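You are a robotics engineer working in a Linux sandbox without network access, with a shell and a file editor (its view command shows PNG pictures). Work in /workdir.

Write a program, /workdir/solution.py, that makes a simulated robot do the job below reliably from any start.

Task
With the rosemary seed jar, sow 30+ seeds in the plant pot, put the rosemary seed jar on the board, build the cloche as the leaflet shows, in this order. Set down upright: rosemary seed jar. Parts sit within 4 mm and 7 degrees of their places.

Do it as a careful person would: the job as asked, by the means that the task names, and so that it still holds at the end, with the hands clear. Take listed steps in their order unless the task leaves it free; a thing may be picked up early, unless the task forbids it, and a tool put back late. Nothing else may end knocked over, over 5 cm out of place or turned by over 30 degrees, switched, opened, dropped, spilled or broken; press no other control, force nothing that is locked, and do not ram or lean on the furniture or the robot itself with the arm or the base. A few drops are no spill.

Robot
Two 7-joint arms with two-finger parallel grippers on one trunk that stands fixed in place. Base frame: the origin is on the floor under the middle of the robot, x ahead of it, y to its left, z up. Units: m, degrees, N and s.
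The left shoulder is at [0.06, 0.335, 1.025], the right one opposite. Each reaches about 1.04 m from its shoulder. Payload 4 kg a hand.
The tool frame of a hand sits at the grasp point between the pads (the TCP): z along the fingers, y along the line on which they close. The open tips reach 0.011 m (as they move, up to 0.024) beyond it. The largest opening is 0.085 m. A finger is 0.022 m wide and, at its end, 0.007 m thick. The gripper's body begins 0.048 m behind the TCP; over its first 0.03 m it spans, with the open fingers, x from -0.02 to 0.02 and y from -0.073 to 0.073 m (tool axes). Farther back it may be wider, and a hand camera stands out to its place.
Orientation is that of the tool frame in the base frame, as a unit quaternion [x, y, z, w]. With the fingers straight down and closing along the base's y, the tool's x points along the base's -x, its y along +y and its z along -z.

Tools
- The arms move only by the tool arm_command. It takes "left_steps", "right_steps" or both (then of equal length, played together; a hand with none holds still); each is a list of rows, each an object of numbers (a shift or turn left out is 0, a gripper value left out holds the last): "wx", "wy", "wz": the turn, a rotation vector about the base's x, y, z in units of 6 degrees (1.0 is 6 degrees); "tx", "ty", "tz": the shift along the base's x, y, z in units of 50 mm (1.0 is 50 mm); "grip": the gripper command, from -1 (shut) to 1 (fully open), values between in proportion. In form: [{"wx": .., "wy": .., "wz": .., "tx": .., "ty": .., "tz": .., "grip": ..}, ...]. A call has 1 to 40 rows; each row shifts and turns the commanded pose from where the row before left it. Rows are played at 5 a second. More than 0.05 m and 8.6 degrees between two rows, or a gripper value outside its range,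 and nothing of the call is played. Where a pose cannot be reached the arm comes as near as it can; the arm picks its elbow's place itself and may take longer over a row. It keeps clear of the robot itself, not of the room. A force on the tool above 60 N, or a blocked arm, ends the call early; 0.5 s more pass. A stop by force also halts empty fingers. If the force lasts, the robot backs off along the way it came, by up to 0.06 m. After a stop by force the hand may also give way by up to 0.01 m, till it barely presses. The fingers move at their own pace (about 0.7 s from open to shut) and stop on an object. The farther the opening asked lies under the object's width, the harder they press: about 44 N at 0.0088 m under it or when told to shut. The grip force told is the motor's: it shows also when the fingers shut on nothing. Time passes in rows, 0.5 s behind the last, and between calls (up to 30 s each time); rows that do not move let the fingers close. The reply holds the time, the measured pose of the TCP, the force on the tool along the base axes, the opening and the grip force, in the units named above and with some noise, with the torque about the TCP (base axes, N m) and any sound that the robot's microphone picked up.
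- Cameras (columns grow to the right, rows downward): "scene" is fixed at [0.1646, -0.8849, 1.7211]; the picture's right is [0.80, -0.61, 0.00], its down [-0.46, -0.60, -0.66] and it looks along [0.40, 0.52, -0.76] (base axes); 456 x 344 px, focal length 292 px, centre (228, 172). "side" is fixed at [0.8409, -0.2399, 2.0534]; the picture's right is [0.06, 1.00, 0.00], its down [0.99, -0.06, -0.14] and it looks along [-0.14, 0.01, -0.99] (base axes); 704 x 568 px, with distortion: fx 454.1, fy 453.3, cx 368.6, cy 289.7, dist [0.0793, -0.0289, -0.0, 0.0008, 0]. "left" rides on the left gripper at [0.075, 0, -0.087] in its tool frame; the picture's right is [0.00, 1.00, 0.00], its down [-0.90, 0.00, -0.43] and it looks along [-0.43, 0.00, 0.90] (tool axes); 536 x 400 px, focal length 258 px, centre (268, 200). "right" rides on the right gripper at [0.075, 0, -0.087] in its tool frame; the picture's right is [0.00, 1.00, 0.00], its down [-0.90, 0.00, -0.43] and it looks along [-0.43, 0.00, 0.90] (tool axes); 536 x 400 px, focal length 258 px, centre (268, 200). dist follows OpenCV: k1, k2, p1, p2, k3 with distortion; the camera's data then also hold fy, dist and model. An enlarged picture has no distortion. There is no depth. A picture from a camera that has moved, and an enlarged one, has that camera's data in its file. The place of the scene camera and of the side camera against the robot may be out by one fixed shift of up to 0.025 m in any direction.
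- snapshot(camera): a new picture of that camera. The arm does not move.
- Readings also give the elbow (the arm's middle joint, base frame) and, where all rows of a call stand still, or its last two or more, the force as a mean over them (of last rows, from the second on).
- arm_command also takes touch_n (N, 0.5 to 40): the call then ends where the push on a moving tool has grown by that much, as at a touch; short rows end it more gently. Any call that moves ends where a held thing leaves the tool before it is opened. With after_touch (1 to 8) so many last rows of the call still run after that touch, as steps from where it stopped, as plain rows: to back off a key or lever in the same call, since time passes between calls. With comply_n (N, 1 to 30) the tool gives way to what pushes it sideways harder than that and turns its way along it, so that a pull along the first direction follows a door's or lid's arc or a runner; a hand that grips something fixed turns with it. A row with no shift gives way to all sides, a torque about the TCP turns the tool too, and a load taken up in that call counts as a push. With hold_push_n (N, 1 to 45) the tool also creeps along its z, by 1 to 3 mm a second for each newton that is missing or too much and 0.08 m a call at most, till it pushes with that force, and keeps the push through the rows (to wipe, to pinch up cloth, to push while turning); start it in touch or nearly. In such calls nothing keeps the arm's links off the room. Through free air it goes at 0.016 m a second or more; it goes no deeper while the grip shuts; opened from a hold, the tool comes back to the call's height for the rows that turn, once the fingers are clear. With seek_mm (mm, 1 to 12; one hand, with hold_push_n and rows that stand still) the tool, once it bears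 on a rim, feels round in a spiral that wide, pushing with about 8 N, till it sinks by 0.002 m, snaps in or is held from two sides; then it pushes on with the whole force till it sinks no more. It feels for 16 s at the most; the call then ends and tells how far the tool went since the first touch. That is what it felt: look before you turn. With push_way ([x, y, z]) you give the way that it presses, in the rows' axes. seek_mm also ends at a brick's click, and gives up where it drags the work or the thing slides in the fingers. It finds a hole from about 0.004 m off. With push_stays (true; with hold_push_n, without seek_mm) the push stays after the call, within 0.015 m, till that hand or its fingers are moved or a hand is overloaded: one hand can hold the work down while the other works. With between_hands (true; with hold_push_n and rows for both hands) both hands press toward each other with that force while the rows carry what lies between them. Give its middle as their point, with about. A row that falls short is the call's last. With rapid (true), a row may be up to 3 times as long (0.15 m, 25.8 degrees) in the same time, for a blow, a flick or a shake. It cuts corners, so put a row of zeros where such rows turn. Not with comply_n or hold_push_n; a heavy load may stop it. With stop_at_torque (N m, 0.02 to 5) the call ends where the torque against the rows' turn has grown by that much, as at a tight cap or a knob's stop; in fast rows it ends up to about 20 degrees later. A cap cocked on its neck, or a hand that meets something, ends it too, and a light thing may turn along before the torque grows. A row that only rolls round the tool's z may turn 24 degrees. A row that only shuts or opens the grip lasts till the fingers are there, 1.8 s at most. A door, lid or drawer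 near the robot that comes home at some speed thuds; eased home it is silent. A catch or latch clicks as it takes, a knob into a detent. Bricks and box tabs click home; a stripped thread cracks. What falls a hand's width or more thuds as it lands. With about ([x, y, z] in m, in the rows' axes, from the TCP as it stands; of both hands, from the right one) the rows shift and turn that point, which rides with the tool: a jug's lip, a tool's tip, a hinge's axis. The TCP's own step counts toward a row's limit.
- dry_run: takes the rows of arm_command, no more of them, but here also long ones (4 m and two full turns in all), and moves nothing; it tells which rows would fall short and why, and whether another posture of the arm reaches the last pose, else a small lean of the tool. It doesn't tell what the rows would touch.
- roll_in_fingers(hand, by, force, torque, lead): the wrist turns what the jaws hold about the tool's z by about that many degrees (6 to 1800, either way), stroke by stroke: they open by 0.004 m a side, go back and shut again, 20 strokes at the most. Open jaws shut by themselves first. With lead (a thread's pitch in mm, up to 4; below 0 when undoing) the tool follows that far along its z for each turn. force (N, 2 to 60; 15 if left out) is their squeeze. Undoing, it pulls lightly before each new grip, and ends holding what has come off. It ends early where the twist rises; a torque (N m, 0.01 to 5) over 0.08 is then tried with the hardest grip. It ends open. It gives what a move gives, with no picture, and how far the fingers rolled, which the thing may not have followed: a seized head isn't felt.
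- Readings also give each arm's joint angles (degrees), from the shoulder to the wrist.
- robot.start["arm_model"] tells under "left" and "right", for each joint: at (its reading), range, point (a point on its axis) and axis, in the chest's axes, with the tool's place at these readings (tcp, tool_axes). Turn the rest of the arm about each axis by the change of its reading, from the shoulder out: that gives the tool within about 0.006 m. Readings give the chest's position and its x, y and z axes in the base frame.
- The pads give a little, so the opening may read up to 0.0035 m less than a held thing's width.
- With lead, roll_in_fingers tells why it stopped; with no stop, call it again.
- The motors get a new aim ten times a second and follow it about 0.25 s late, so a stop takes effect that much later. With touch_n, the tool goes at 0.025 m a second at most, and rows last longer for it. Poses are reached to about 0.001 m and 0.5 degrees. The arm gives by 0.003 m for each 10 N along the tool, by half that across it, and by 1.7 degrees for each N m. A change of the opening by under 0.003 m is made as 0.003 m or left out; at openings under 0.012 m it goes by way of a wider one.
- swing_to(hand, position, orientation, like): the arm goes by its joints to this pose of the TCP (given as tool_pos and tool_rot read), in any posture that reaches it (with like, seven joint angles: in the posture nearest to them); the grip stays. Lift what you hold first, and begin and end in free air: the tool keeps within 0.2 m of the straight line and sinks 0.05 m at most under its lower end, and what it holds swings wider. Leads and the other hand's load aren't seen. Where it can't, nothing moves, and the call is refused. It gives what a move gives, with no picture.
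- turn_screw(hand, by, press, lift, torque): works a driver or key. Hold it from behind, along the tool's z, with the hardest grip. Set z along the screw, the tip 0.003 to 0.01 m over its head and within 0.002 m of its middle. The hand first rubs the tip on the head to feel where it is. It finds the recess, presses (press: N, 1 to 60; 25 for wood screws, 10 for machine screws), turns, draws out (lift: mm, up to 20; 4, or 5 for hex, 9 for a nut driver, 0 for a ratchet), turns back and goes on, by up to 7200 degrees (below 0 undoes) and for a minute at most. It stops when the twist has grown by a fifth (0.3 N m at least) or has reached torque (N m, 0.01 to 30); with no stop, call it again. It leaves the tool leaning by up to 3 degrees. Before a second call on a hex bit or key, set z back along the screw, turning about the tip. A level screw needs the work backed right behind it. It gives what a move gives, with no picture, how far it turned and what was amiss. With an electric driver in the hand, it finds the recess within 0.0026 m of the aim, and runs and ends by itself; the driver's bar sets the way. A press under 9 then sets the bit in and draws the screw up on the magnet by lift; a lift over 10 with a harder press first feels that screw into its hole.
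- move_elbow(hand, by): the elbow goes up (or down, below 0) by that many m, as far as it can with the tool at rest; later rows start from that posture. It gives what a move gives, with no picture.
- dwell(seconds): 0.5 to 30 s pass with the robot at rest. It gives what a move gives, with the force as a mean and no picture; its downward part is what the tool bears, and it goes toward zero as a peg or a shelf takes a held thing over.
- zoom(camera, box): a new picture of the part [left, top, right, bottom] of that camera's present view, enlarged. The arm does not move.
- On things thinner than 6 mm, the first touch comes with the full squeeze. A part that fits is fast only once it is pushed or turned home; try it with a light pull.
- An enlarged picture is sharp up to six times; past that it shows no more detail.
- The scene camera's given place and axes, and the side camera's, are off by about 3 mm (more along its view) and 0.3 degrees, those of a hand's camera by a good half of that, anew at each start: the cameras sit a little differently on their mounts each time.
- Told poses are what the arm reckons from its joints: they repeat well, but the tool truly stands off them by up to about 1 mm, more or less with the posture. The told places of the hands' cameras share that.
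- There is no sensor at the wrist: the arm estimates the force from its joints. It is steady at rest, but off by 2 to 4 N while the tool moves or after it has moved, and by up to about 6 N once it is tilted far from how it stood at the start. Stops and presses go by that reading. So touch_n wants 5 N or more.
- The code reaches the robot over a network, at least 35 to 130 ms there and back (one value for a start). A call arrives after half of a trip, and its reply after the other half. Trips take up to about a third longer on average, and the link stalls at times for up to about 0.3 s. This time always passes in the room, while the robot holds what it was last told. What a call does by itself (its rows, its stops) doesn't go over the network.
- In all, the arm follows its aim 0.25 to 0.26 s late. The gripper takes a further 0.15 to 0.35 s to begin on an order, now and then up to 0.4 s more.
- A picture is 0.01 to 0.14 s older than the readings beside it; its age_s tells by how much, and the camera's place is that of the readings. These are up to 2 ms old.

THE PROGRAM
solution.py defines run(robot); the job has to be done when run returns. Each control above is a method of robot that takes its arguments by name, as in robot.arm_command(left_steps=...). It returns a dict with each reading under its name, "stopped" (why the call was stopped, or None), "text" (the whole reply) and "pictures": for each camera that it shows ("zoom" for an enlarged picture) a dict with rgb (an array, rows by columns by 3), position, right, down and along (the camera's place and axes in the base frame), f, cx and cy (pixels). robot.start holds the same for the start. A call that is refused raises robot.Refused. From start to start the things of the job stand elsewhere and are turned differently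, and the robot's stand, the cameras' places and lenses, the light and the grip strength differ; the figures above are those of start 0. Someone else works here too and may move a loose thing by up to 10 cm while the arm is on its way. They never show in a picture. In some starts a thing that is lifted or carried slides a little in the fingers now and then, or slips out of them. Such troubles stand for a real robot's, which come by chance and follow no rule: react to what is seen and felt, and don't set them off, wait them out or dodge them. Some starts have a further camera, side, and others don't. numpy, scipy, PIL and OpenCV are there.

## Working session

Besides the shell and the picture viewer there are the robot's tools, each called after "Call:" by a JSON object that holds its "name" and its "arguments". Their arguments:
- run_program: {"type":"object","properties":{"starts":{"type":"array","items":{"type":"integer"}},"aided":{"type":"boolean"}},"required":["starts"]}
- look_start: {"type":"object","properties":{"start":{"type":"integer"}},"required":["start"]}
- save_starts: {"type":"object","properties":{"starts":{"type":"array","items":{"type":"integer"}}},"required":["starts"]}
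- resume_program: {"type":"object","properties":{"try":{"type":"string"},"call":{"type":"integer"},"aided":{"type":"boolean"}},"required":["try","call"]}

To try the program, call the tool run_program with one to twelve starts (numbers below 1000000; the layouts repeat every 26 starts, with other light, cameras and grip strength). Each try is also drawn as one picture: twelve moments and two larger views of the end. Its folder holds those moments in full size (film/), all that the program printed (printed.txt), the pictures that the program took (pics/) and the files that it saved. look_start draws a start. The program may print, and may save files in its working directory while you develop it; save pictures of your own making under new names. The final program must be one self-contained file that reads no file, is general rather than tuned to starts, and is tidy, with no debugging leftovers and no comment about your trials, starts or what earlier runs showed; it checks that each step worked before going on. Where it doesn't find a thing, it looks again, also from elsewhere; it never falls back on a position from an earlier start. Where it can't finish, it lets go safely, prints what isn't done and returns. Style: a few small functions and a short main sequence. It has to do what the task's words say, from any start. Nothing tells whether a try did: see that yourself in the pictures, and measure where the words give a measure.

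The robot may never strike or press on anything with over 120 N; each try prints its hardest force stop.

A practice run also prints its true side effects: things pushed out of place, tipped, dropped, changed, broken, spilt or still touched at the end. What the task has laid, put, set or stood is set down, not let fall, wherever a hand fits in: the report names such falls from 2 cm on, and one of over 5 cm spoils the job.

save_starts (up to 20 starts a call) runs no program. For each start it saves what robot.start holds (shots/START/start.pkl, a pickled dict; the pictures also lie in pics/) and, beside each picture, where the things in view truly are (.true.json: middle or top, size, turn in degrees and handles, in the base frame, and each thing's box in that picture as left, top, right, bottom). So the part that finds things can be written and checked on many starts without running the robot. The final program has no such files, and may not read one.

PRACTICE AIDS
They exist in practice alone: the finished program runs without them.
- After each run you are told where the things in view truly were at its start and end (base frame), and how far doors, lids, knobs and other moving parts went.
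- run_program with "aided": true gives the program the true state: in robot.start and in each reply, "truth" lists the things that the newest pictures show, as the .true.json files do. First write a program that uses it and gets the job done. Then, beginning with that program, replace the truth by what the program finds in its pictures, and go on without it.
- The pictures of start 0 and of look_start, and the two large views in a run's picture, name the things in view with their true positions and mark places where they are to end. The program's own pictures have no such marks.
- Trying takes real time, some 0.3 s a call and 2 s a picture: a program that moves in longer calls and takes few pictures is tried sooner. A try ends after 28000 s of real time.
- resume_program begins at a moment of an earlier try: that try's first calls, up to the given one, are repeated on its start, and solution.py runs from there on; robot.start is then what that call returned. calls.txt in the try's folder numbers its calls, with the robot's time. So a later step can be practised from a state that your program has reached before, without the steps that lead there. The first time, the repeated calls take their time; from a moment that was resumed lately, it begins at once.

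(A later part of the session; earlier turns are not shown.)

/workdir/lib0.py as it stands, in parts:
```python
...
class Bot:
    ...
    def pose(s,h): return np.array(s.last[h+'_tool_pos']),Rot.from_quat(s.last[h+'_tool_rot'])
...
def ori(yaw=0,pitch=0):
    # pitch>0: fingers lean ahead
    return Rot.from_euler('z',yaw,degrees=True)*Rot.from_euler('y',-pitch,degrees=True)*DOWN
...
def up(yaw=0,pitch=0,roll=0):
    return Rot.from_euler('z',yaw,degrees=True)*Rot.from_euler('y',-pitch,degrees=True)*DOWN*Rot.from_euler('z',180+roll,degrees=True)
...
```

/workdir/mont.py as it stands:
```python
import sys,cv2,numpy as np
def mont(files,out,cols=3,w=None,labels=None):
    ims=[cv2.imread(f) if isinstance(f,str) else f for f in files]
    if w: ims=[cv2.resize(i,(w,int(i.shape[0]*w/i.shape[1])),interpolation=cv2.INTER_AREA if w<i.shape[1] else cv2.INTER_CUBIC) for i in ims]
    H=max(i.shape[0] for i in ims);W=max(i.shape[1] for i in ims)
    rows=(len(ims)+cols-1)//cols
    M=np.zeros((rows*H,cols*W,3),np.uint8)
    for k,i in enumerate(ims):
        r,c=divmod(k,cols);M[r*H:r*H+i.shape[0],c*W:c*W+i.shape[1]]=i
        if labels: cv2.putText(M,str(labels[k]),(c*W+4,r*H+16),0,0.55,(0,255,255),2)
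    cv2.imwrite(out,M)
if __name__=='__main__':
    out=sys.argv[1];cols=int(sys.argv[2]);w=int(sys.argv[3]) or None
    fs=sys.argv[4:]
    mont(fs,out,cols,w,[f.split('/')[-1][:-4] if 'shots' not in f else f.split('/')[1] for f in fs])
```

View /workdir/w/m.png

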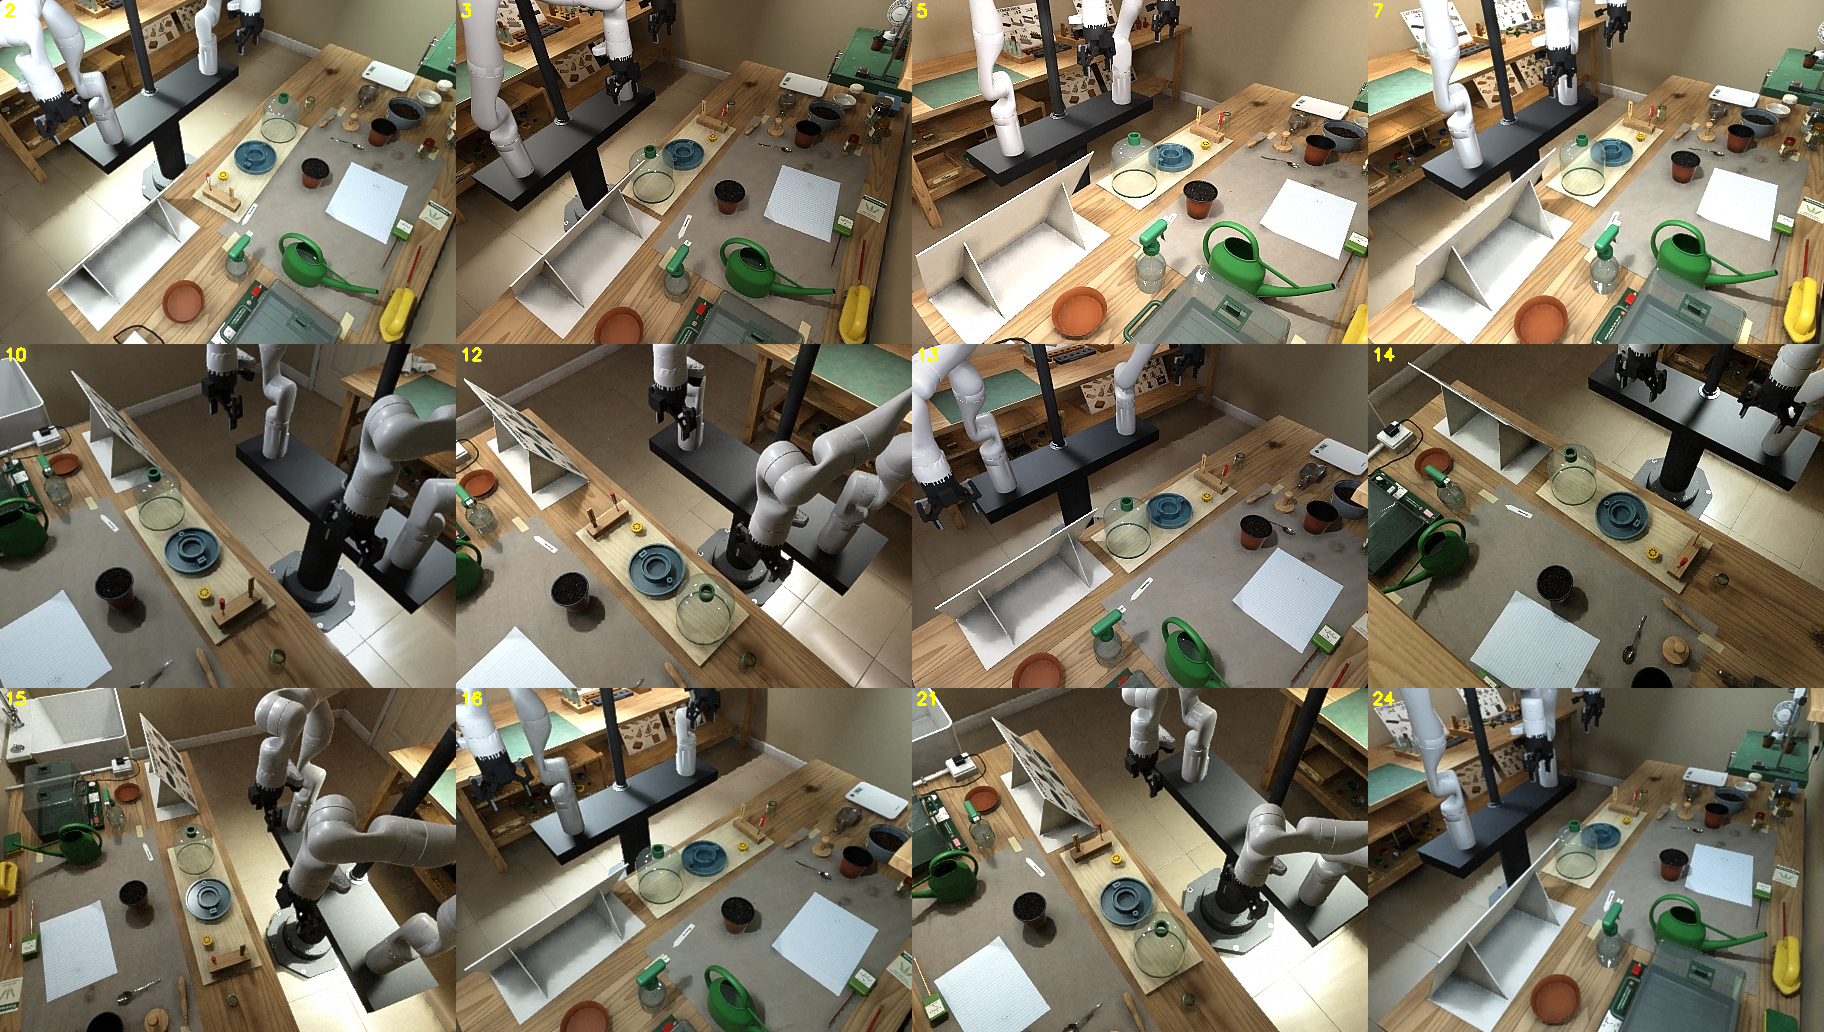

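View /workdir/w/m2.png

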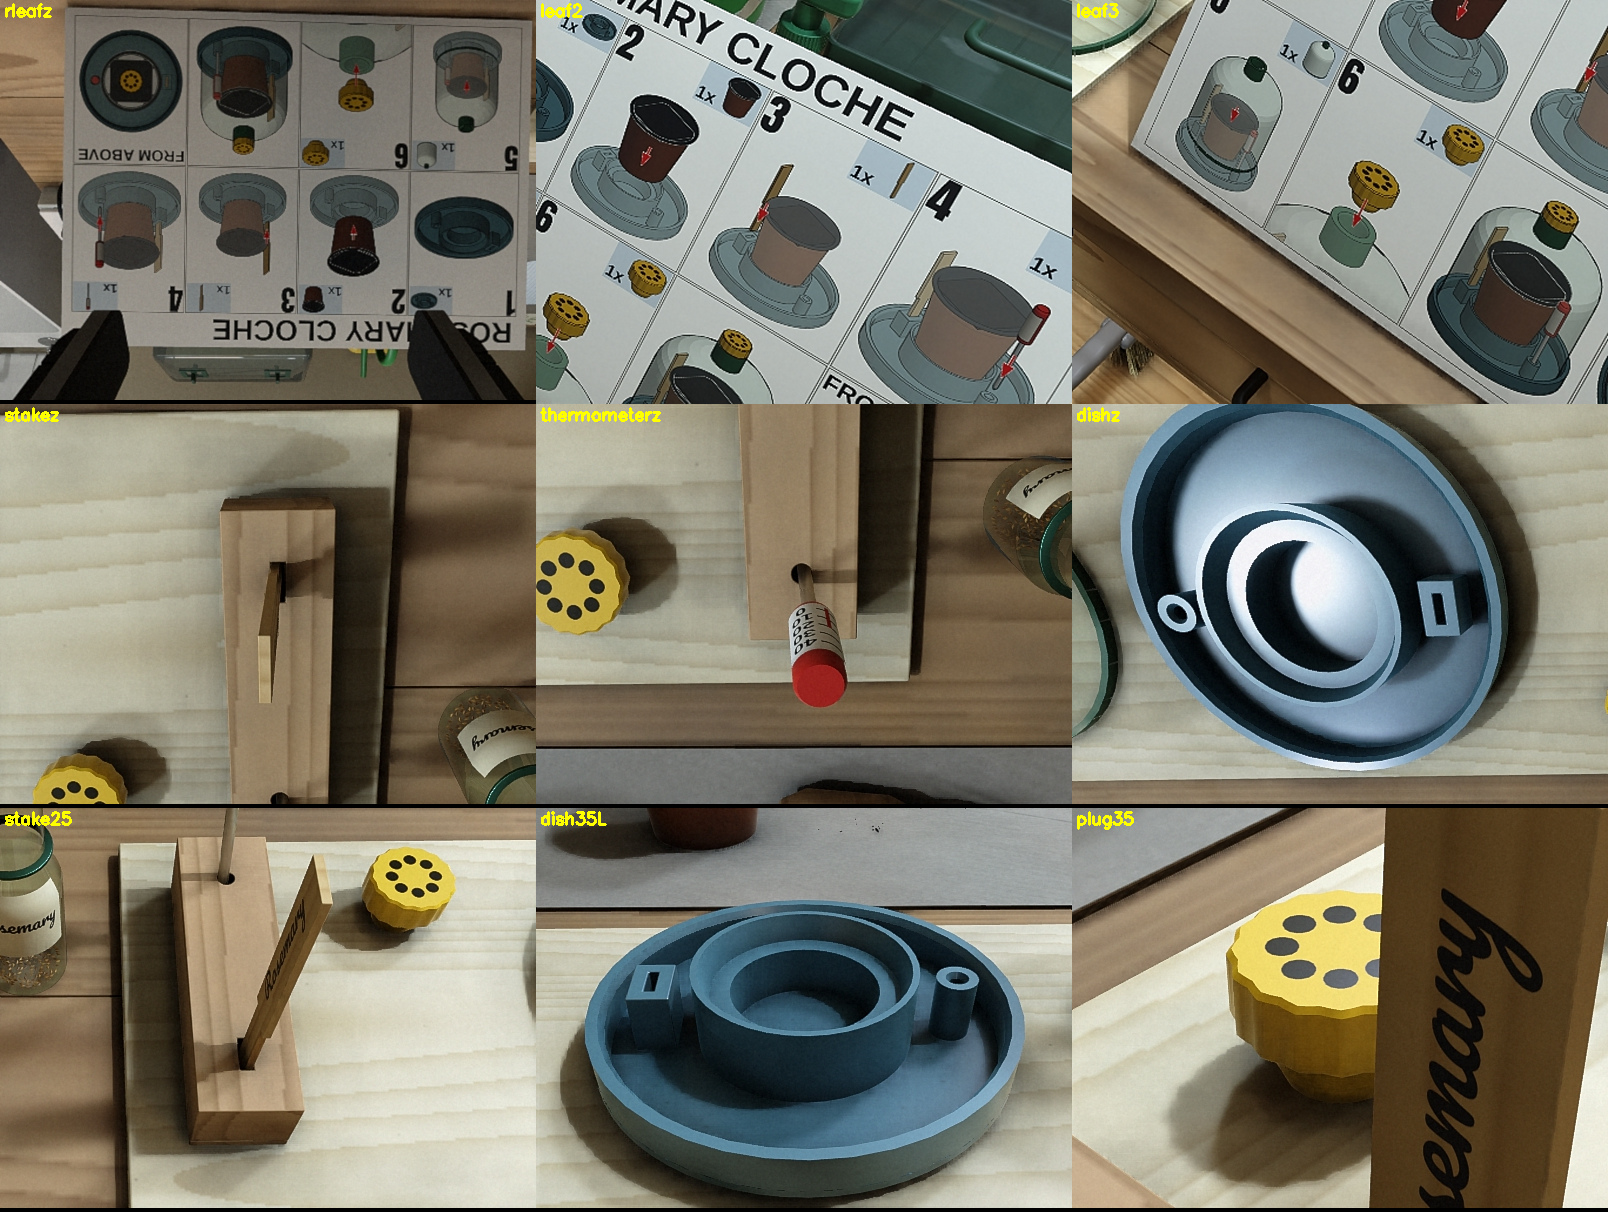

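```bash
mkdir -p /workdir/src && cd /workdir && cat > src/a_base.py <<'E'
"""Sow rosemary from its jar, put the jar on the board and build the cloche."""
import itertools

import cv2
import numpy as np
from scipy.ndimage import map_coordinates
from scipy.optimize import least_squares
from scipy.spatial.transform import Rotation as Rot

X, Y, Z = np.eye(3)
TABLE, MAT, BOARD = 0.800, 0.803, 0.808
HIGH = 1.16

# Each thing as a stack of upright cylinders: radius and top above its foot.
SHAPES = {
    'dish': [(0.084, 0.022), (0.044, 0.037)],
    'pot': [(0.051, 0.085)],
    'jar': [(0.020, 0.086)],
    'dome': [(0.076, 0.125), (0.062, 0.148), (0.042, 0.160), (0.020, 0.186)],
    'plug': [(0.019, 0.025)],
    'stake': [(0.012, 0.115)],
    'thermometer': [(0.010, 0.115)],
    'holder': [(0.026, 0.030)],
}

# The hand as balls in its tool frame: x, y, z and radius.
HAND_BALLS = np.array(
    [(0, s * y, z, r) for s in (1, -1) for y, z, r in
     ((0.045, -0.025, 0.016), (0.058, -0.050, 0.020), (0.058, -0.080, 0.020))]
    + [(x, s * 0.022, z, r) for s in (1, -1) for x, z, r in
       ((0.060, -0.156, 0.028), (-0.038, -0.104, 0.024))]
    + [(0.082, 0, -0.100, 0.027), (0, 0, -0.088, 0.039)]
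    + [(0, 0, z, 0.046) for z in np.arange(-0.13, -0.32, -0.045)])


class Trouble(Exception):
    """A step could not be done."""


def heading(yaw):
    return np.array([np.cos(np.radians(yaw)), np.sin(np.radians(yaw)), 0.0])


def at_height(p, z):
    return np.array([p[0], p[1], z])


def apart(a, b):
    return float(np.hypot(a[0] - b[0], a[1] - b[1]))


def attitude(yaw, lean, roll=0.0):
    """Fingers `lean` degrees ahead of straight down; roll 0 has the camera below, 180 on top."""
    return Rot.from_euler('ZYZ', [yaw, 180 - lean, roll], degrees=True)
E
cat > src/b_arm.py <<'E'


# ---------------------------------------------------------------- the arms

class Arm:
    """One arm: its readings, its moves and a model of its joints."""

    def __init__(self, robot, hand):
        self.robot, self.hand, self.reply = robot, hand, robot.start
        self.side = 1 if hand == 'left' else -1
        model = robot.start['arm_model'][hand]
        axes, chest = np.array(robot.start['chest axes']), np.array(robot.start['chest position'])
        self.zero, self.limits = np.radians(model['at']), np.radians(model['range'])
        self.points = np.vstack([model['point'], model['tcp']]) @ axes + chest
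        self.axes = np.array(model['axis']) @ axes
        self.axes /= np.linalg.norm(self.axes, axis=1, keepdims=True)
        self.tool = Rot.from_matrix((np.array(model['tool_axes']) @ axes).T).as_matrix()

    def read(self, name):
        return np.array(self.reply[f'{self.hand}_{name}'])

    @property
    def pos(self):
        return self.read('tool_pos')

    @property
    def rot(self):
        return Rot.from_quat(self.read('tool_rot'))

    @property
    def joints(self):
        return np.radians(self.read('joint angles'))

    def chain(self, q):
        """Joint points with the TCP, joint axes and tool rotation, for many postures at once."""
        turn, shift = np.tile(np.eye(3), (len(q), 1, 1)), np.zeros((len(q), 3))
        points, axes = [], []
        for i in range(7):
            points.append(turn @ self.points[i] + shift)
            axes.append(turn @ self.axes[i])
            turn = turn @ Rot.from_rotvec(np.outer(q[:, i] - self.zero[i], self.axes[i])).as_matrix()
            shift = points[-1] - turn @ self.points[i]
        points.append(turn @ self.points[7] + shift)
        return np.stack(points, 1), np.stack(axes, 1), turn @ self.tool

    def solve(self, q, pos, rot, rounds):
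        """Least joint motion from q toward the poses; gives the postures and how far they miss."""
        for _ in range(rounds):
            points, axes, tool = self.chain(q)
            twist = Rot.from_matrix(rot.as_matrix() @ tool.transpose(0, 2, 1)).as_rotvec()
            miss = np.hstack([pos - points[:, 7], twist])
            jac = np.concatenate([np.cross(axes, points[:, 7:] - points[:, :7]), axes], 2)
            step = (jac @ np.linalg.solve(jac.transpose(0, 2, 1) @ jac + 2e-4 * np.eye(6), miss[..., None]))[..., 0]
            step /= np.maximum(1, np.abs(step).max(1, keepdims=True) / 0.4)
            q = np.clip(q + step, *self.limits.T)
        return q, np.linalg.norm(miss * [1, 1, 1, 0.2, 0.2, 0.2], axis=1)

    def balls(self, q):
        """Centres and radii of balls that cover the hand and the arm."""
        points, _, tool = self.chain(q)
        hand = points[:, 7:] + HAND_BALLS[:, :3] @ tool.transpose(0, 2, 1)
        forearm = points[:, 3:4] + np.linspace(0, 1, 7)[:, None] * (points[:, 5:6] - points[:, 3:4])
        return np.hstack([hand, forearm]), np.r_[HAND_BALLS[:, 3], [0.06] * 7]

    def send(self, rows, **options):
        for first in range(0, len(rows), 40):
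            self.reply = self.robot.arm_command(**{self.hand + '_steps': rows[first:first + 40]}, **options)
            if self.reply['stopped']:
                break
        return self.reply['stopped']

    def follow(self, poses, step=0.03, turn=6.0, **options):
        """Straight lines through the poses; gives the reason if the call was stopped."""
        rows, pos, rot = [], self.pos, self.rot
        for new_pos, new_rot in poses:
            shift, twist = new_pos - pos, (new_rot * rot.inv()).as_rotvec(degrees=True)
            count = int(max(1, np.ceil(np.linalg.norm(shift) / step), np.ceil(np.linalg.norm(twist) / turn)))
            values = np.r_[shift / 0.05, twist / 6] / count
            rows += [dict(zip(('tx', 'ty', 'tz', 'wx', 'wy', 'wz'), values.tolist()))] * count
            pos, rot = new_pos, new_rot
        return self.send(rows, **options)

    def move(self, pos, rot=None, **options):
        return self.follow([(pos, self.rot if rot is None else rot)], **options)

    def grip(self, opening):
        self.send([{'grip': float(np.clip(opening / 0.0425 - 1, -1, 1))}])
        return float(self.read('width'))

    def swing(self, pos, rot, posture):
        self.reply = self.robot.swing_to(hand=self.hand, position=pos.tolist(), orientation=rot.as_quat().tolist(),
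                                         like=np.degrees(posture).tolist())


# ---------------------------------------------------------------- choosing a way

def clearance(centres, radii, cylinders):
    """Least gap between the balls and the cylinders (x, y, radius, top) or the table."""
    sideways = np.linalg.norm(centres[..., None, :2] - cylinders[:, :2], axis=-1) - cylinders[:, 2]
    above = centres[..., None, 2] - cylinders[:, 3]
    gaps = np.hypot(np.maximum(sideways, 0), np.maximum(above, 0)).min(-1)
    return (np.minimum(gaps, centres[..., 2] - BOARD + 0.012) - radii).min(-1)


def posture_cost(arm, q, miss, cylinders):
    """About 0 for an easy posture with room around it, over 10 for one that will not do."""
    def short(value, wanted, least):
        return 10 * np.maximum(0, (wanted - value) / (wanted - least)) ** 2
    spare = np.degrees(np.minimum(q - arm.limits[:, 0], arm.limits[:, 1] - q)).min(1)
    return (short(clearance(*arm.balls(q), cylinders), 0.04, 0.003) + short(spare, 20, 0) * 0.8
            + short(np.degrees(np.abs(q[:, 5])), 25, 0) * 0.6 + (miss / 0.003) ** 2)


def path_cost(arm, q, paths, cylinders):
    """Plays equally long paths from the postures q; gives the worst cost on each and the last postures."""
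    points, _, tool = arm.chain(q)
    pos, rot, worst = points[:, 7], Rot.from_matrix(tool), np.zeros(len(q))
    for poses in zip(*paths):
        shift = np.array([p for p, _ in poses]) - pos
        twist = (Rot.concatenate([r for _, r in poses]) * rot.inv()).as_rotvec()
        count = int(1 + max(np.abs(shift).max() / 0.04, np.abs(twist).max() / 0.2))
        for _ in range(count):
            pos, rot = pos + shift / count, Rot.from_rotvec(twist / count) * rot
            q, miss = arm.solve(q, pos, rot, 3)
            worst = np.maximum(worst, posture_cost(arm, q, miss, cylinders))
    return worst, q


def first_postures(arm, pos, rot):
    """Distinct elbow-up postures that reach a pose."""
    wrist = pos - 0.31 * rot.apply(Z) - arm.points[1]
    bearing = np.degrees(np.arctan2(wrist[1], wrist[0]))
    seeds = np.radians([(swivel - bearing, 25, swivel, 90, a, b, c) for swivel in (-35, 0, 35)
                        for a in (-110, 0, 110) for b in (-60, 60) for c in (-140, -30, 60, 150)])
    q, miss = arm.solve(seeds, pos, rot, 30)
    kept = []
    for posture in q[(miss < 0.001) & (arm.chain(q)[0][:, 3, 2] > 1.2)]:
        if all(np.abs(posture - other).max() > 0.5 for other in kept):
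            kept.append(posture)
    return kept
E
cat > w/world.py <<'E'
import json,pickle,glob,numpy as np
NAMES={'rosemary seed jar':'jar','plant pot':'pot','cloche dish':'dish','plant stake':'stake','stem thermometer':'thermometer','clear dome':'dome','vent plug':'plug','stake holder':'holder','cloche leaflet':'leaflet'}
def layout(s):
    T={}
    for f in glob.glob(f'/workdir/shots/{s}/pics/*.true.json'):
        for t in json.load(open(f))['things']: T[t['name']]=t
    d=pickle.load(open(f'/workdir/shots/{s}/start.pkl','rb'))
    W={NAMES[n]:np.r_[t['centre'][:2],t['foot_top_z'][0]] for n,t in T.items() if n in NAMES}
    return d,W,T['cloche dish']['yaw'],T
class R:
    def __init__(s,d): s.start=d
E
cat src/a_base.py src/b_arm.py > w/core.py; cd w; python - <<'E'
from core import *
from world import *
import time,sys
sys.path.insert(0,'..')
import lib0
print((attitude(20,35)*lib0.ori(20,35).inv()).magnitude(),(attitude(20,35,180)*lib0.up(20,35).inv()).magnitude())
for s in range(26):
    d,W,yaw,T=layout(s)
    u=heading(yaw);v=heading(yaw+90)
    print(s,{k:np.round([(p-W['dish'])@u,(p-W['dish'])@v,p[2]],3).tolist() for k,p in W.items() if k in('jar','pot','leaflet','plug')}, T.get('cloche leaflet',{}).get('size'))
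a=Arm(R(d),'left')
t=time.time();k=first_postures(a,np.array([.6,.1,1.16]),attitude(0,35));print(time.time()-t);print(np.degrees(k).round())
E
```

```text
2.2379949869519487e-16 2.2253196106415096e-16
0 {'jar': [-0.37, 0.028, 0.8], 'pot': [0.007, 0.268, 0.803], 'plug': [-0.15, 0.05, 0.808]} None
1 {'jar': [-0.324, 0.033, 0.8], 'pot': [-0.062, 0.244, 0.803], 'plug': [-0.149, 0.052, 0.808]} None
2 {'jar': [0.391, -0.049, 0.8], 'pot': [0.025, -0.231, 0.803], 'plug': [-0.15, 0.05, 0.809], 'leaflet': [-0.561, 0.118, 0.8]} [0.42, 0.193, 0.265]
3 {'jar': [-0.362, 0.028, 0.8], 'pot': [0.127, 0.263, 0.803], 'plug': [-0.15, 0.051, 0.808]} None
4 {'jar': [-0.344, 0.064, 0.8], 'pot': [0.099, 0.243, 0.803], 'plug': [-0.15, 0.049, 0.808], 'leaflet': [0.567, -0.014, 0.8]} [0.42, 0.193, 0.265]
5 {'jar': [-0.354, 0.014, 0.8], 'pot': [0.164, 0.233, 0.803], 'plug': [-0.15, 0.05, 0.808]} None
6 {'jar': [-0.358, 0.016, 0.8], 'pot': [0.016, 0.229, 0.803], 'plug': [-0.151, 0.048, 0.808]} None
7 {'jar': [-0.355, 0.052, 0.8], 'pot': [-0.019, 0.281, 0.803], 'plug': [-0.15, 0.051, 0.808]} None
8 {'jar': [-0.406, 0.022, 0.8], 'pot': [0.054, 0.215, 0.803], 'plug': [-0.151, 0.049, 0.808], 'leaflet': [0.516, 0.018, 0.8]} [0.42, 0.193, 0.265]
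9 {'jar': [-0.356, 0.043, 0.8], 'pot': [0.005, 0.225, 0.803], 'plug': [-0.15, 0.051, 0.808]} None
10 {'jar': [-0.408, 0.008, 0.8], 'pot': [-0.02, 0.242, 0.803], 'plug': [-0.15, 0.05, 0.808]} None
11 {'jar': [-0.358, 0.009, 0.8], 'pot': [-0.057, 0.282, 0.803], 'plug': [-0.149, 0.051, 0.808]} None
12 {'jar': [0.36, -0.015, 0.8], 'pot': [-0.092, -0.225, 0.803], 'plug': [-0.149, 0.051, 0.808]} None
13 {'jar': [-0.4, 0.013, 0.8], 'pot': [-0.104, 0.282, 0.803], 'plug': [-0.15, 0.051, 0.808], 'leaflet': [0.526, -0.026, 0.8]} [0.42, 0.193, 0.265]
14 {'jar': [-0.352, 0.016, 0.8], 'pot': [0.008, 0.305, 0.803], 'plug': [-0.15, 0.051, 0.808]} None
15 {'jar': [-0.359, 0.031, 0.8], 'pot': [0.073, 0.248, 0.803], 'plug': [-0.15, 0.05, 0.808]} None
16 {'jar': [-0.386, -0.026, 0.8], 'pot': [0.098, 0.267, 0.803], 'plug': [-0.151, 0.049, 0.808], 'leaflet': [0.54, 0.026, 0.8]} [0.42, 0.193, 0.265]
17 {'jar': [-0.35, 0.058, 0.8], 'pot': [0.074, 0.23, 0.803], 'plug': [-0.149, 0.05, 0.808]} None
18 {'jar': [-0.363, 0.046, 0.8], 'pot': [-0.078, 0.238, 0.803], 'plug': [-0.15, 0.05, 0.808]} None
19 {'jar': [-0.405, 0.011, 0.8], 'pot': [0.117, 0.271, 0.803], 'plug': [-0.151, 0.049, 0.808]} None
20 {'jar': [-0.351, 0.026, 0.8], 'pot': [0.073, 0.239, 0.803], 'plug': [-0.15, 0.051, 0.808]} None
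21 {'jar': [0.367, -0.015, 0.8], 'pot': [-0.101, -0.271, 0.803], 'plug': [-0.15, 0.049, 0.808]} None
22 {'jar': [-0.385, 0.038, 0.8], 'pot': [0.005, 0.221, 0.803], 'plug': [-0.15, 0.049, 0.808]} None
23 {'jar': [-0.343, 0.046, 0.8], 'pot': [-0.102, 0.217, 0.803], 'plug': [-0.151, 0.049, 0.808]} None
24 {'jar': [-0.357, 0.049, 0.8], 'pot': [0.082, 0.323, 0.803], 'plug': [-0.149, 0.05, 0.808]} None
25 {'jar': [0.377, -0.113, 0.8], 'pot': [0.027, -0.249, 0.803], 'plug': [-0.15, 0.051, 0.808], 'leaflet': [-0.605, 0.034, 0.8]} [0.42, 0.193, 0.265]
0.011516571044921875
[[  -4.   25.  -58.   76. -130.  -70.  -57.]
 [  22.   17.  -14.   77. -153.  -60.  -43.]
 [  29.   16.   -4.   77.   23.   59.  140.]
 [   4.   21.  -42.   76.   40.   65.  129.]
 [-109.  -27. -112.   76.  159.  -59.   -7.]
 [  51.   16.   27.   78.   10.   56.  149.]
 [  68.   20.   54.   78.  175.  -56.  -20.]
 [  44.   16.   17.   77. -166.  -57.  -34.]
 [  74.   23.   64.   78.  -12.   57.  166.]]
```

```bash
cd /workdir && cat >> src/b_arm.py <<'E'


def best_way(arm, legs, swing):
    """Cheapest path of the first leg that also leaves a way through the later legs.

    A leg is a list of alternative paths and the cylinders to keep clear of.
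    Gives the cost, the posture to begin in and the path.
    """
    paths, cylinders = legs[0]
    starts = [(q, path) for path in paths for q in (first_postures(arm, *path[0]) if swing else [arm.joints])]
    if not starts:
        return np.inf, None, None
    q, origin = np.array([posture for posture, _ in starts]), np.arange(len(starts))
    effort = 0.05 * np.abs(q - arm.joints).max(1)
    cost, q = path_cost(arm, q, [path for _, path in starts], cylinders)
    cost += effort
    for paths, cylinders in legs[1:]:
        kept = np.argsort(cost)[:20]
        repeated = np.repeat(kept, len(paths))
        more, q = path_cost(arm, q[repeated], paths * len(kept), cylinders)
        cost, origin = cost[repeated] + more, origin[repeated]
    best = np.argmin(cost)
    return (cost[best], *starts[origin[best]])
E
cat > src/d_paths.py <<'E'


# ---------------------------------------------------------------- the bench and the ways over it

JAR_GRIP, POT_GRIP, DOME_GRIP, PLUG_GRIP = 0.046, 0.038, 0.184, 0.033
SOCKET_RADIUS, SOCKET_TOP, POT_SEAT = 0.0585, 0.031, 0.027
YAWS = range(-60, 61, 12)


class Bench:
    """The arms, and where the foot of each thing was last seen."""

    def __init__(self, robot):
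        self.robot = robot
        self.arms = [Arm(robot, 'left'), Arm(robot, 'right')]
        self.at = {}
        self.yaw = 0.0

    def cylinders(self, *left_out):
        rows = [(*p[:2], radius, p[2] + top) for name, p in self.at.items() if name not in left_out
                for radius, top in SHAPES.get(name, [])]
        if 'holder' in self.at:
            rows += [(*(self.at['holder'] + s * 0.048 * heading(self.yaw + 90))[:2], 0.028, BOARD + 0.03) for s in (1, -1)]
        x, y = self.at['leaflet'][:2]
        rows += [(x + dx, y - dy, 0.05, 1.07) for dx in (-0.06, 0, 0.06) for dy in (0.05, 0.15, 0.25, 0.35)]
        return np.array(rows)

    def height_over(self, name, start, end):
        """Lowest height of a thing's foot that clears all that stands between two places."""
        cylinders = self.cylinders(name)
        line = np.linspace(start[:2], end[:2], 40)
        gaps = np.linalg.norm(line[:, None] - cylinders[:, :2], axis=-1).min(0) - cylinders[:, 2]
        return cylinders[gaps < SHAPES[name][0][0] + 0.02, 3].max(initial=BOARD) + 0.015

    def socket(self, name):
        way = heading(self.yaw) * (1 if name == 'thermometer' else -1)
        return self.at['dish'] + SOCKET_RADIUS * way + SOCKET_TOP * Z

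    def free_spot(self):
        """The place on the board with most room around it."""
        cylinders = self.cylinders('jar')
        spots = np.array([self.at['dish'] + u * heading(self.yaw) + v * heading(self.yaw + 90)
                          for u in np.arange(-0.24, 0.245, 0.01) for v in np.arange(-0.06, 0.065, 0.01)])
        room = (np.linalg.norm(spots[:, None, :2] - cylinders[:, :2], axis=-1) - cylinders[:, 2]).min(1)
        return spots[np.argmax(room)]


def fetch_path(grasp, rot, back):
    """From high up to a stand-off, on to the grasp and a little up."""
    near = grasp - back * rot.apply(Z)
    return [(at_height(near, HIGH), rot), (near, rot), (grasp, rot), (grasp + 0.03 * Z, rot)]


def carry_path(start, start_rot, end, rot, height, back):
    """Up, across, down, and back along the fingers."""
    away = end - back * rot.apply(Z)
    return [(at_height(start, height), start_rot), (at_height(end, height), rot), (end, rot),
            (away, rot), (at_height(away, HIGH), rot)]


def pour_path(pot, yaw, way):
    """The jar's mouth stays over the pot's middle and sinks while the hand rolls."""
    mouth, path = attitude(0, 72, 180).inv().apply((0.086 - JAR_GRIP) * Z), []
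    for roll in range(0, 166, 15):
        rot = attitude(yaw, np.interp(roll, (0, 120), (72, 90)), 180 + way * roll)
        above = np.interp(roll, (0, 90, 120, 150), (0.13, 0.085, 0.065, 0.045))
        path.append((pot + (0.085 + above) * Z - rot.apply(mouth), rot))
    return path
E
cat src/a_base.py src/b_arm.py src/d_paths.py > w/core.py; cd w; cat > plantest.py <<'E'
from core import *
from world import *
import time,sys
def bench(s):
    d,W,yaw,T=layout(s); b=Bench(R(d)); b.yaw=yaw; b.at=W
    u=heading(yaw);v=heading(yaw+90);D=W['dish']
    for n,(a,c) in dict(holder=(-.235,0),stake=(-.235,-.047),thermometer=(-.235,.047),dome=(.195,0)).items(): W.setdefault(n,D+a*u+c*v)
    W['leaflet']=W['leaflet']+[0,0.21,0] if 'leaflet' in W else D+[0,-0.31,0]
    return b
def desc(path,i=-1):
    e=path[i][1].as_euler('ZYZ',degrees=True); return f'yaw {e[0]:.0f} lean {180-e[1]:.0f} roll {e[2]:.0f}'
def play(arm,q,path,cyl):
    c,q=path_cost(arm,q[None],[path],cyl); arm.reply=dict(arm.reply); arm.reply[arm.hand+'_joint angles']=np.degrees(q[0]); arm.reply[arm.hand+'_tool_pos']=path[-1][0];arm.reply[arm.hand+'_tool_rot']=path[-1][1].as_quat(); return c[0]
def jar_legs(b):
    jar,pot=b.at['jar'],b.at['pot']; g=jar+JAR_GRIP*Z
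    fetch=[fetch_path(g,attitude(y,72,180),0.09) for y in YAWS]
    pours=[]
    for y in YAWS:
        for way in(1,-1):
            for h in (1.0,1.08):
                p=pour_path(pot,y,way); pours.append([(at_height(g,h),None),(at_height(p[0][0],h),p[0][1])]+p+p[::-3]+[p[0]])
    return fetch,pours
if __name__=='__main__':
  for s in map(int,sys.argv[1:]) if sys.argv[1:] else range(26):
    b=bench(s); t=time.time(); out=f'{s}:'
    jar,pot=b.at['jar'],b.at['pot']; g=jar+JAR_GRIP*Z; spot=b.free_spot()+JAR_GRIP*Z
    fetch=[fetch_path(g,attitude(y,72,180),0.09)[:3]+[(at_height(g,h),attitude(y,72,180))] for y in YAWS for h in(1.08,)]
    pours=[[(at_height(p[0][0],1.08),p[0][1])]+p+p[::-3]+[p[0]] for p in [pour_path(pot,y,w) for y in YAWS for w in(1,-1)]]
    sets=[carry_path(spot,attitude(y,72,180),spot,attitude(y,72,180),1.02,0.07)[1:] for y in YAWS]
    C=b.cylinders('jar'); legs=[(fetch,C),(pours,C),(sets,C)]
    r=[best_way(a,legs,True) for a in b.arms]; k=int(np.argmin([x[0] for x in r])); arm=b.arms[k]
    out+=f' jar {np.round([x[0] for x in r],1)} {arm.hand} {desc(r[k][2])} c={play(arm,r[k][1],r[k][2],C):.1f}'
    c,q,p=best_way(arm,legs[1:],False); out+=f' | pour {desc(p,0)} {desc(p,6)[-8:]} c={play(arm,q,p,C):.1f}'
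    c,q,p=best_way(arm,legs[2:],False); out+=f' | set {desc(p,0)} c={play(arm,q,p,C):.1f}'
    print(out,f'{time.time()-t:.0f}s',flush=True)
E
python plantest.py
```

```text
0: jar [10.4 10.5] left yaw -60 lean 72 roll 180 c=2.4 | pour yaw -24 lean 72 roll 180 oll -105 c=7.1 | set yaw 12 lean 72 roll 180 c=0.9 4s
1: jar [10.2 17.9] left yaw -60 lean 72 roll 180 c=2.4 | pour yaw -12 lean 72 roll 180 oll -105 c=7.1 | set yaw 12 lean 72 roll 180 c=0.7 3s
2: jar [23.6 23.7] left yaw -60 lean 72 roll 180 c=2.4 | pour yaw 0 lean 72 roll 180 roll 105 c=7.1 | set yaw -24 lean 72 roll 180 c=14.1 3s
3: jar [11.4 20. ] left yaw -60 lean 72 roll 180 c=2.4 | pour yaw -24 lean 72 roll 180 oll -105 c=7.1 | set yaw 24 lean 72 roll 180 c=1.9 4s
4: jar [10.2 12. ] left yaw -60 lean 72 roll 180 c=2.4 | pour yaw -36 lean 72 roll 180 oll -105 c=7.2 | set yaw 12 lean 72 roll 180 c=0.7 4s
5: jar [10.6 12.1] left yaw -60 lean 72 roll 180 c=2.4 | pour yaw -36 lean 72 roll 180 roll 105 c=7.1 | set yaw 12 lean 72 roll 180 c=0.8 4s
6: jar [10.3 10.3] left yaw -36 lean 72 roll 180 c=2.4 | pour yaw -24 lean 72 roll 180 oll -105 c=7.1 | set yaw 12 lean 72 roll 180 c=0.7 4s
7: jar [10.4 11. ] left yaw -36 lean 72 roll 180 c=2.4 | pour yaw -60 lean 72 roll 180 oll -105 c=7.1 | set yaw 12 lean 72 roll 180 c=1.5 4s
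8: jar [10.4 10.4] left yaw -60 lean 72 roll 180 c=2.4 | pour yaw -24 lean 72 roll 180 oll -105 c=7.1 | set yaw 12 lean 72 roll 180 c=0.9 3s
9: jar [10.2 13.8] left yaw -60 lean 72 roll 180 c=2.4 | pour yaw -12 lean 72 roll 180 oll -105 c=7.1 | set yaw 12 lean 72 roll 180 c=0.7 3s
10: jar [10.2 10.3] left yaw -60 lean 72 roll 180 c=2.4 | pour yaw -12 lean 72 roll 180 oll -105 c=7.1 | set yaw 12 lean 72 roll 180 c=0.7 3s
11: jar [10.6 13.1] left yaw -48 lean 72 roll 180 c=2.4 | pour yaw -60 lean 72 roll 180 oll -105 c=7.1 | set yaw 12 lean 72 roll 180 c=1.0 3s
12: jar [23.7 32.2] left yaw -60 lean 72 roll 180 c=2.4 | pour yaw -24 lean 72 roll 180 oll -105 c=7.1 | set yaw -24 lean 72 roll 180 c=14.1 3s
13: jar [11.  12.1] left yaw -60 lean 72 roll 180 c=2.4 | pour yaw 24 lean 72 roll 180 roll 105 c=7.1 | set yaw 12 lean 72 roll 180 c=1.5 3s
14: jar [10.8 23.3] left yaw -60 lean 72 roll 180 c=2.4 | pour yaw -12 lean 72 roll 180 oll -105 c=7.1 | set yaw 12 lean 72 roll 180 c=1.2 3s
15: jar [10.4 12.1] left yaw -48 lean 72 roll 180 c=2.4 | pour yaw -60 lean 72 roll 180 oll -105 c=7.1 | set yaw 12 lean 72 roll 180 c=3.5 3s
16: jar [10.6 10.6] left yaw -60 lean 72 roll 180 c=2.4 | pour yaw -36 lean 72 roll 180 roll 105 c=7.1 | set yaw 12 lean 72 roll 180 c=2.0 3s
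17: jar [10.4 11.3] left yaw -36 lean 72 roll 180 c=2.4 | pour yaw -24 lean 72 roll 180 oll -105 c=7.1 | set yaw 12 lean 72 roll 180 c=0.8 3s
18: jar [10.4 24.8] left yaw -48 lean 72 roll 180 c=2.4 | pour yaw 0 lean 72 roll 180 oll -105 c=7.1 | set yaw 12 lean 72 roll 180 c=0.9 3s
19: jar [11.2 10.5] right yaw 24 lean 72 roll 180 c=2.4 | pour yaw -24 lean 72 roll 180 oll -105 c=7.1 | set yaw 12 lean 72 roll 180 c=0.9 3s
20: jar [11.  19.4] left yaw -60 lean 72 roll 180 c=2.4 | pour yaw -12 lean 72 roll 180 oll -105 c=7.1 | set yaw 24 lean 72 roll 180 c=1.4 3s
21: jar [23.8 38.1] left yaw -60 lean 72 roll 180 c=2.4 | pour yaw -12 lean 72 roll 180 roll 105 c=7.1 | set yaw -36 lean 72 roll 180 c=14.1 3s
22: jar [10.4 11.1] left yaw -48 lean 72 roll 180 c=2.4 | pour yaw -36 lean 72 roll 180 roll 105 c=7.1 | set yaw 12 lean 72 roll 180 c=0.7 3s
23: jar [10.4 10.4] right yaw -12 lean 72 roll 180 c=2.4 | pour yaw 24 lean 72 roll 180 roll 105 c=7.1 | set yaw 12 lean 72 roll 180 c=0.8 3s
24: jar [19.7 10.3] right yaw 0 lean 72 roll 180 c=2.4 | pour yaw -12 lean 72 roll 180 oll -105 c=7.1 | set yaw 12 lean 72 roll 180 c=0.7 3s
25: jar [23.7 26.8] left yaw 0 lean 72 roll 180 c=2.4 | pour yaw 0 lean 72 roll 180 roll 105 c=7.1 | set yaw -24 lean 72 roll 180 c=14.1 3s
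```

```bash
cd /workdir && python mont.py w/m.png 2 800 runs/004_start1/{gripfront,gripfrontz,gripside,gripfrontc}.png
```

```text
(no output)
```

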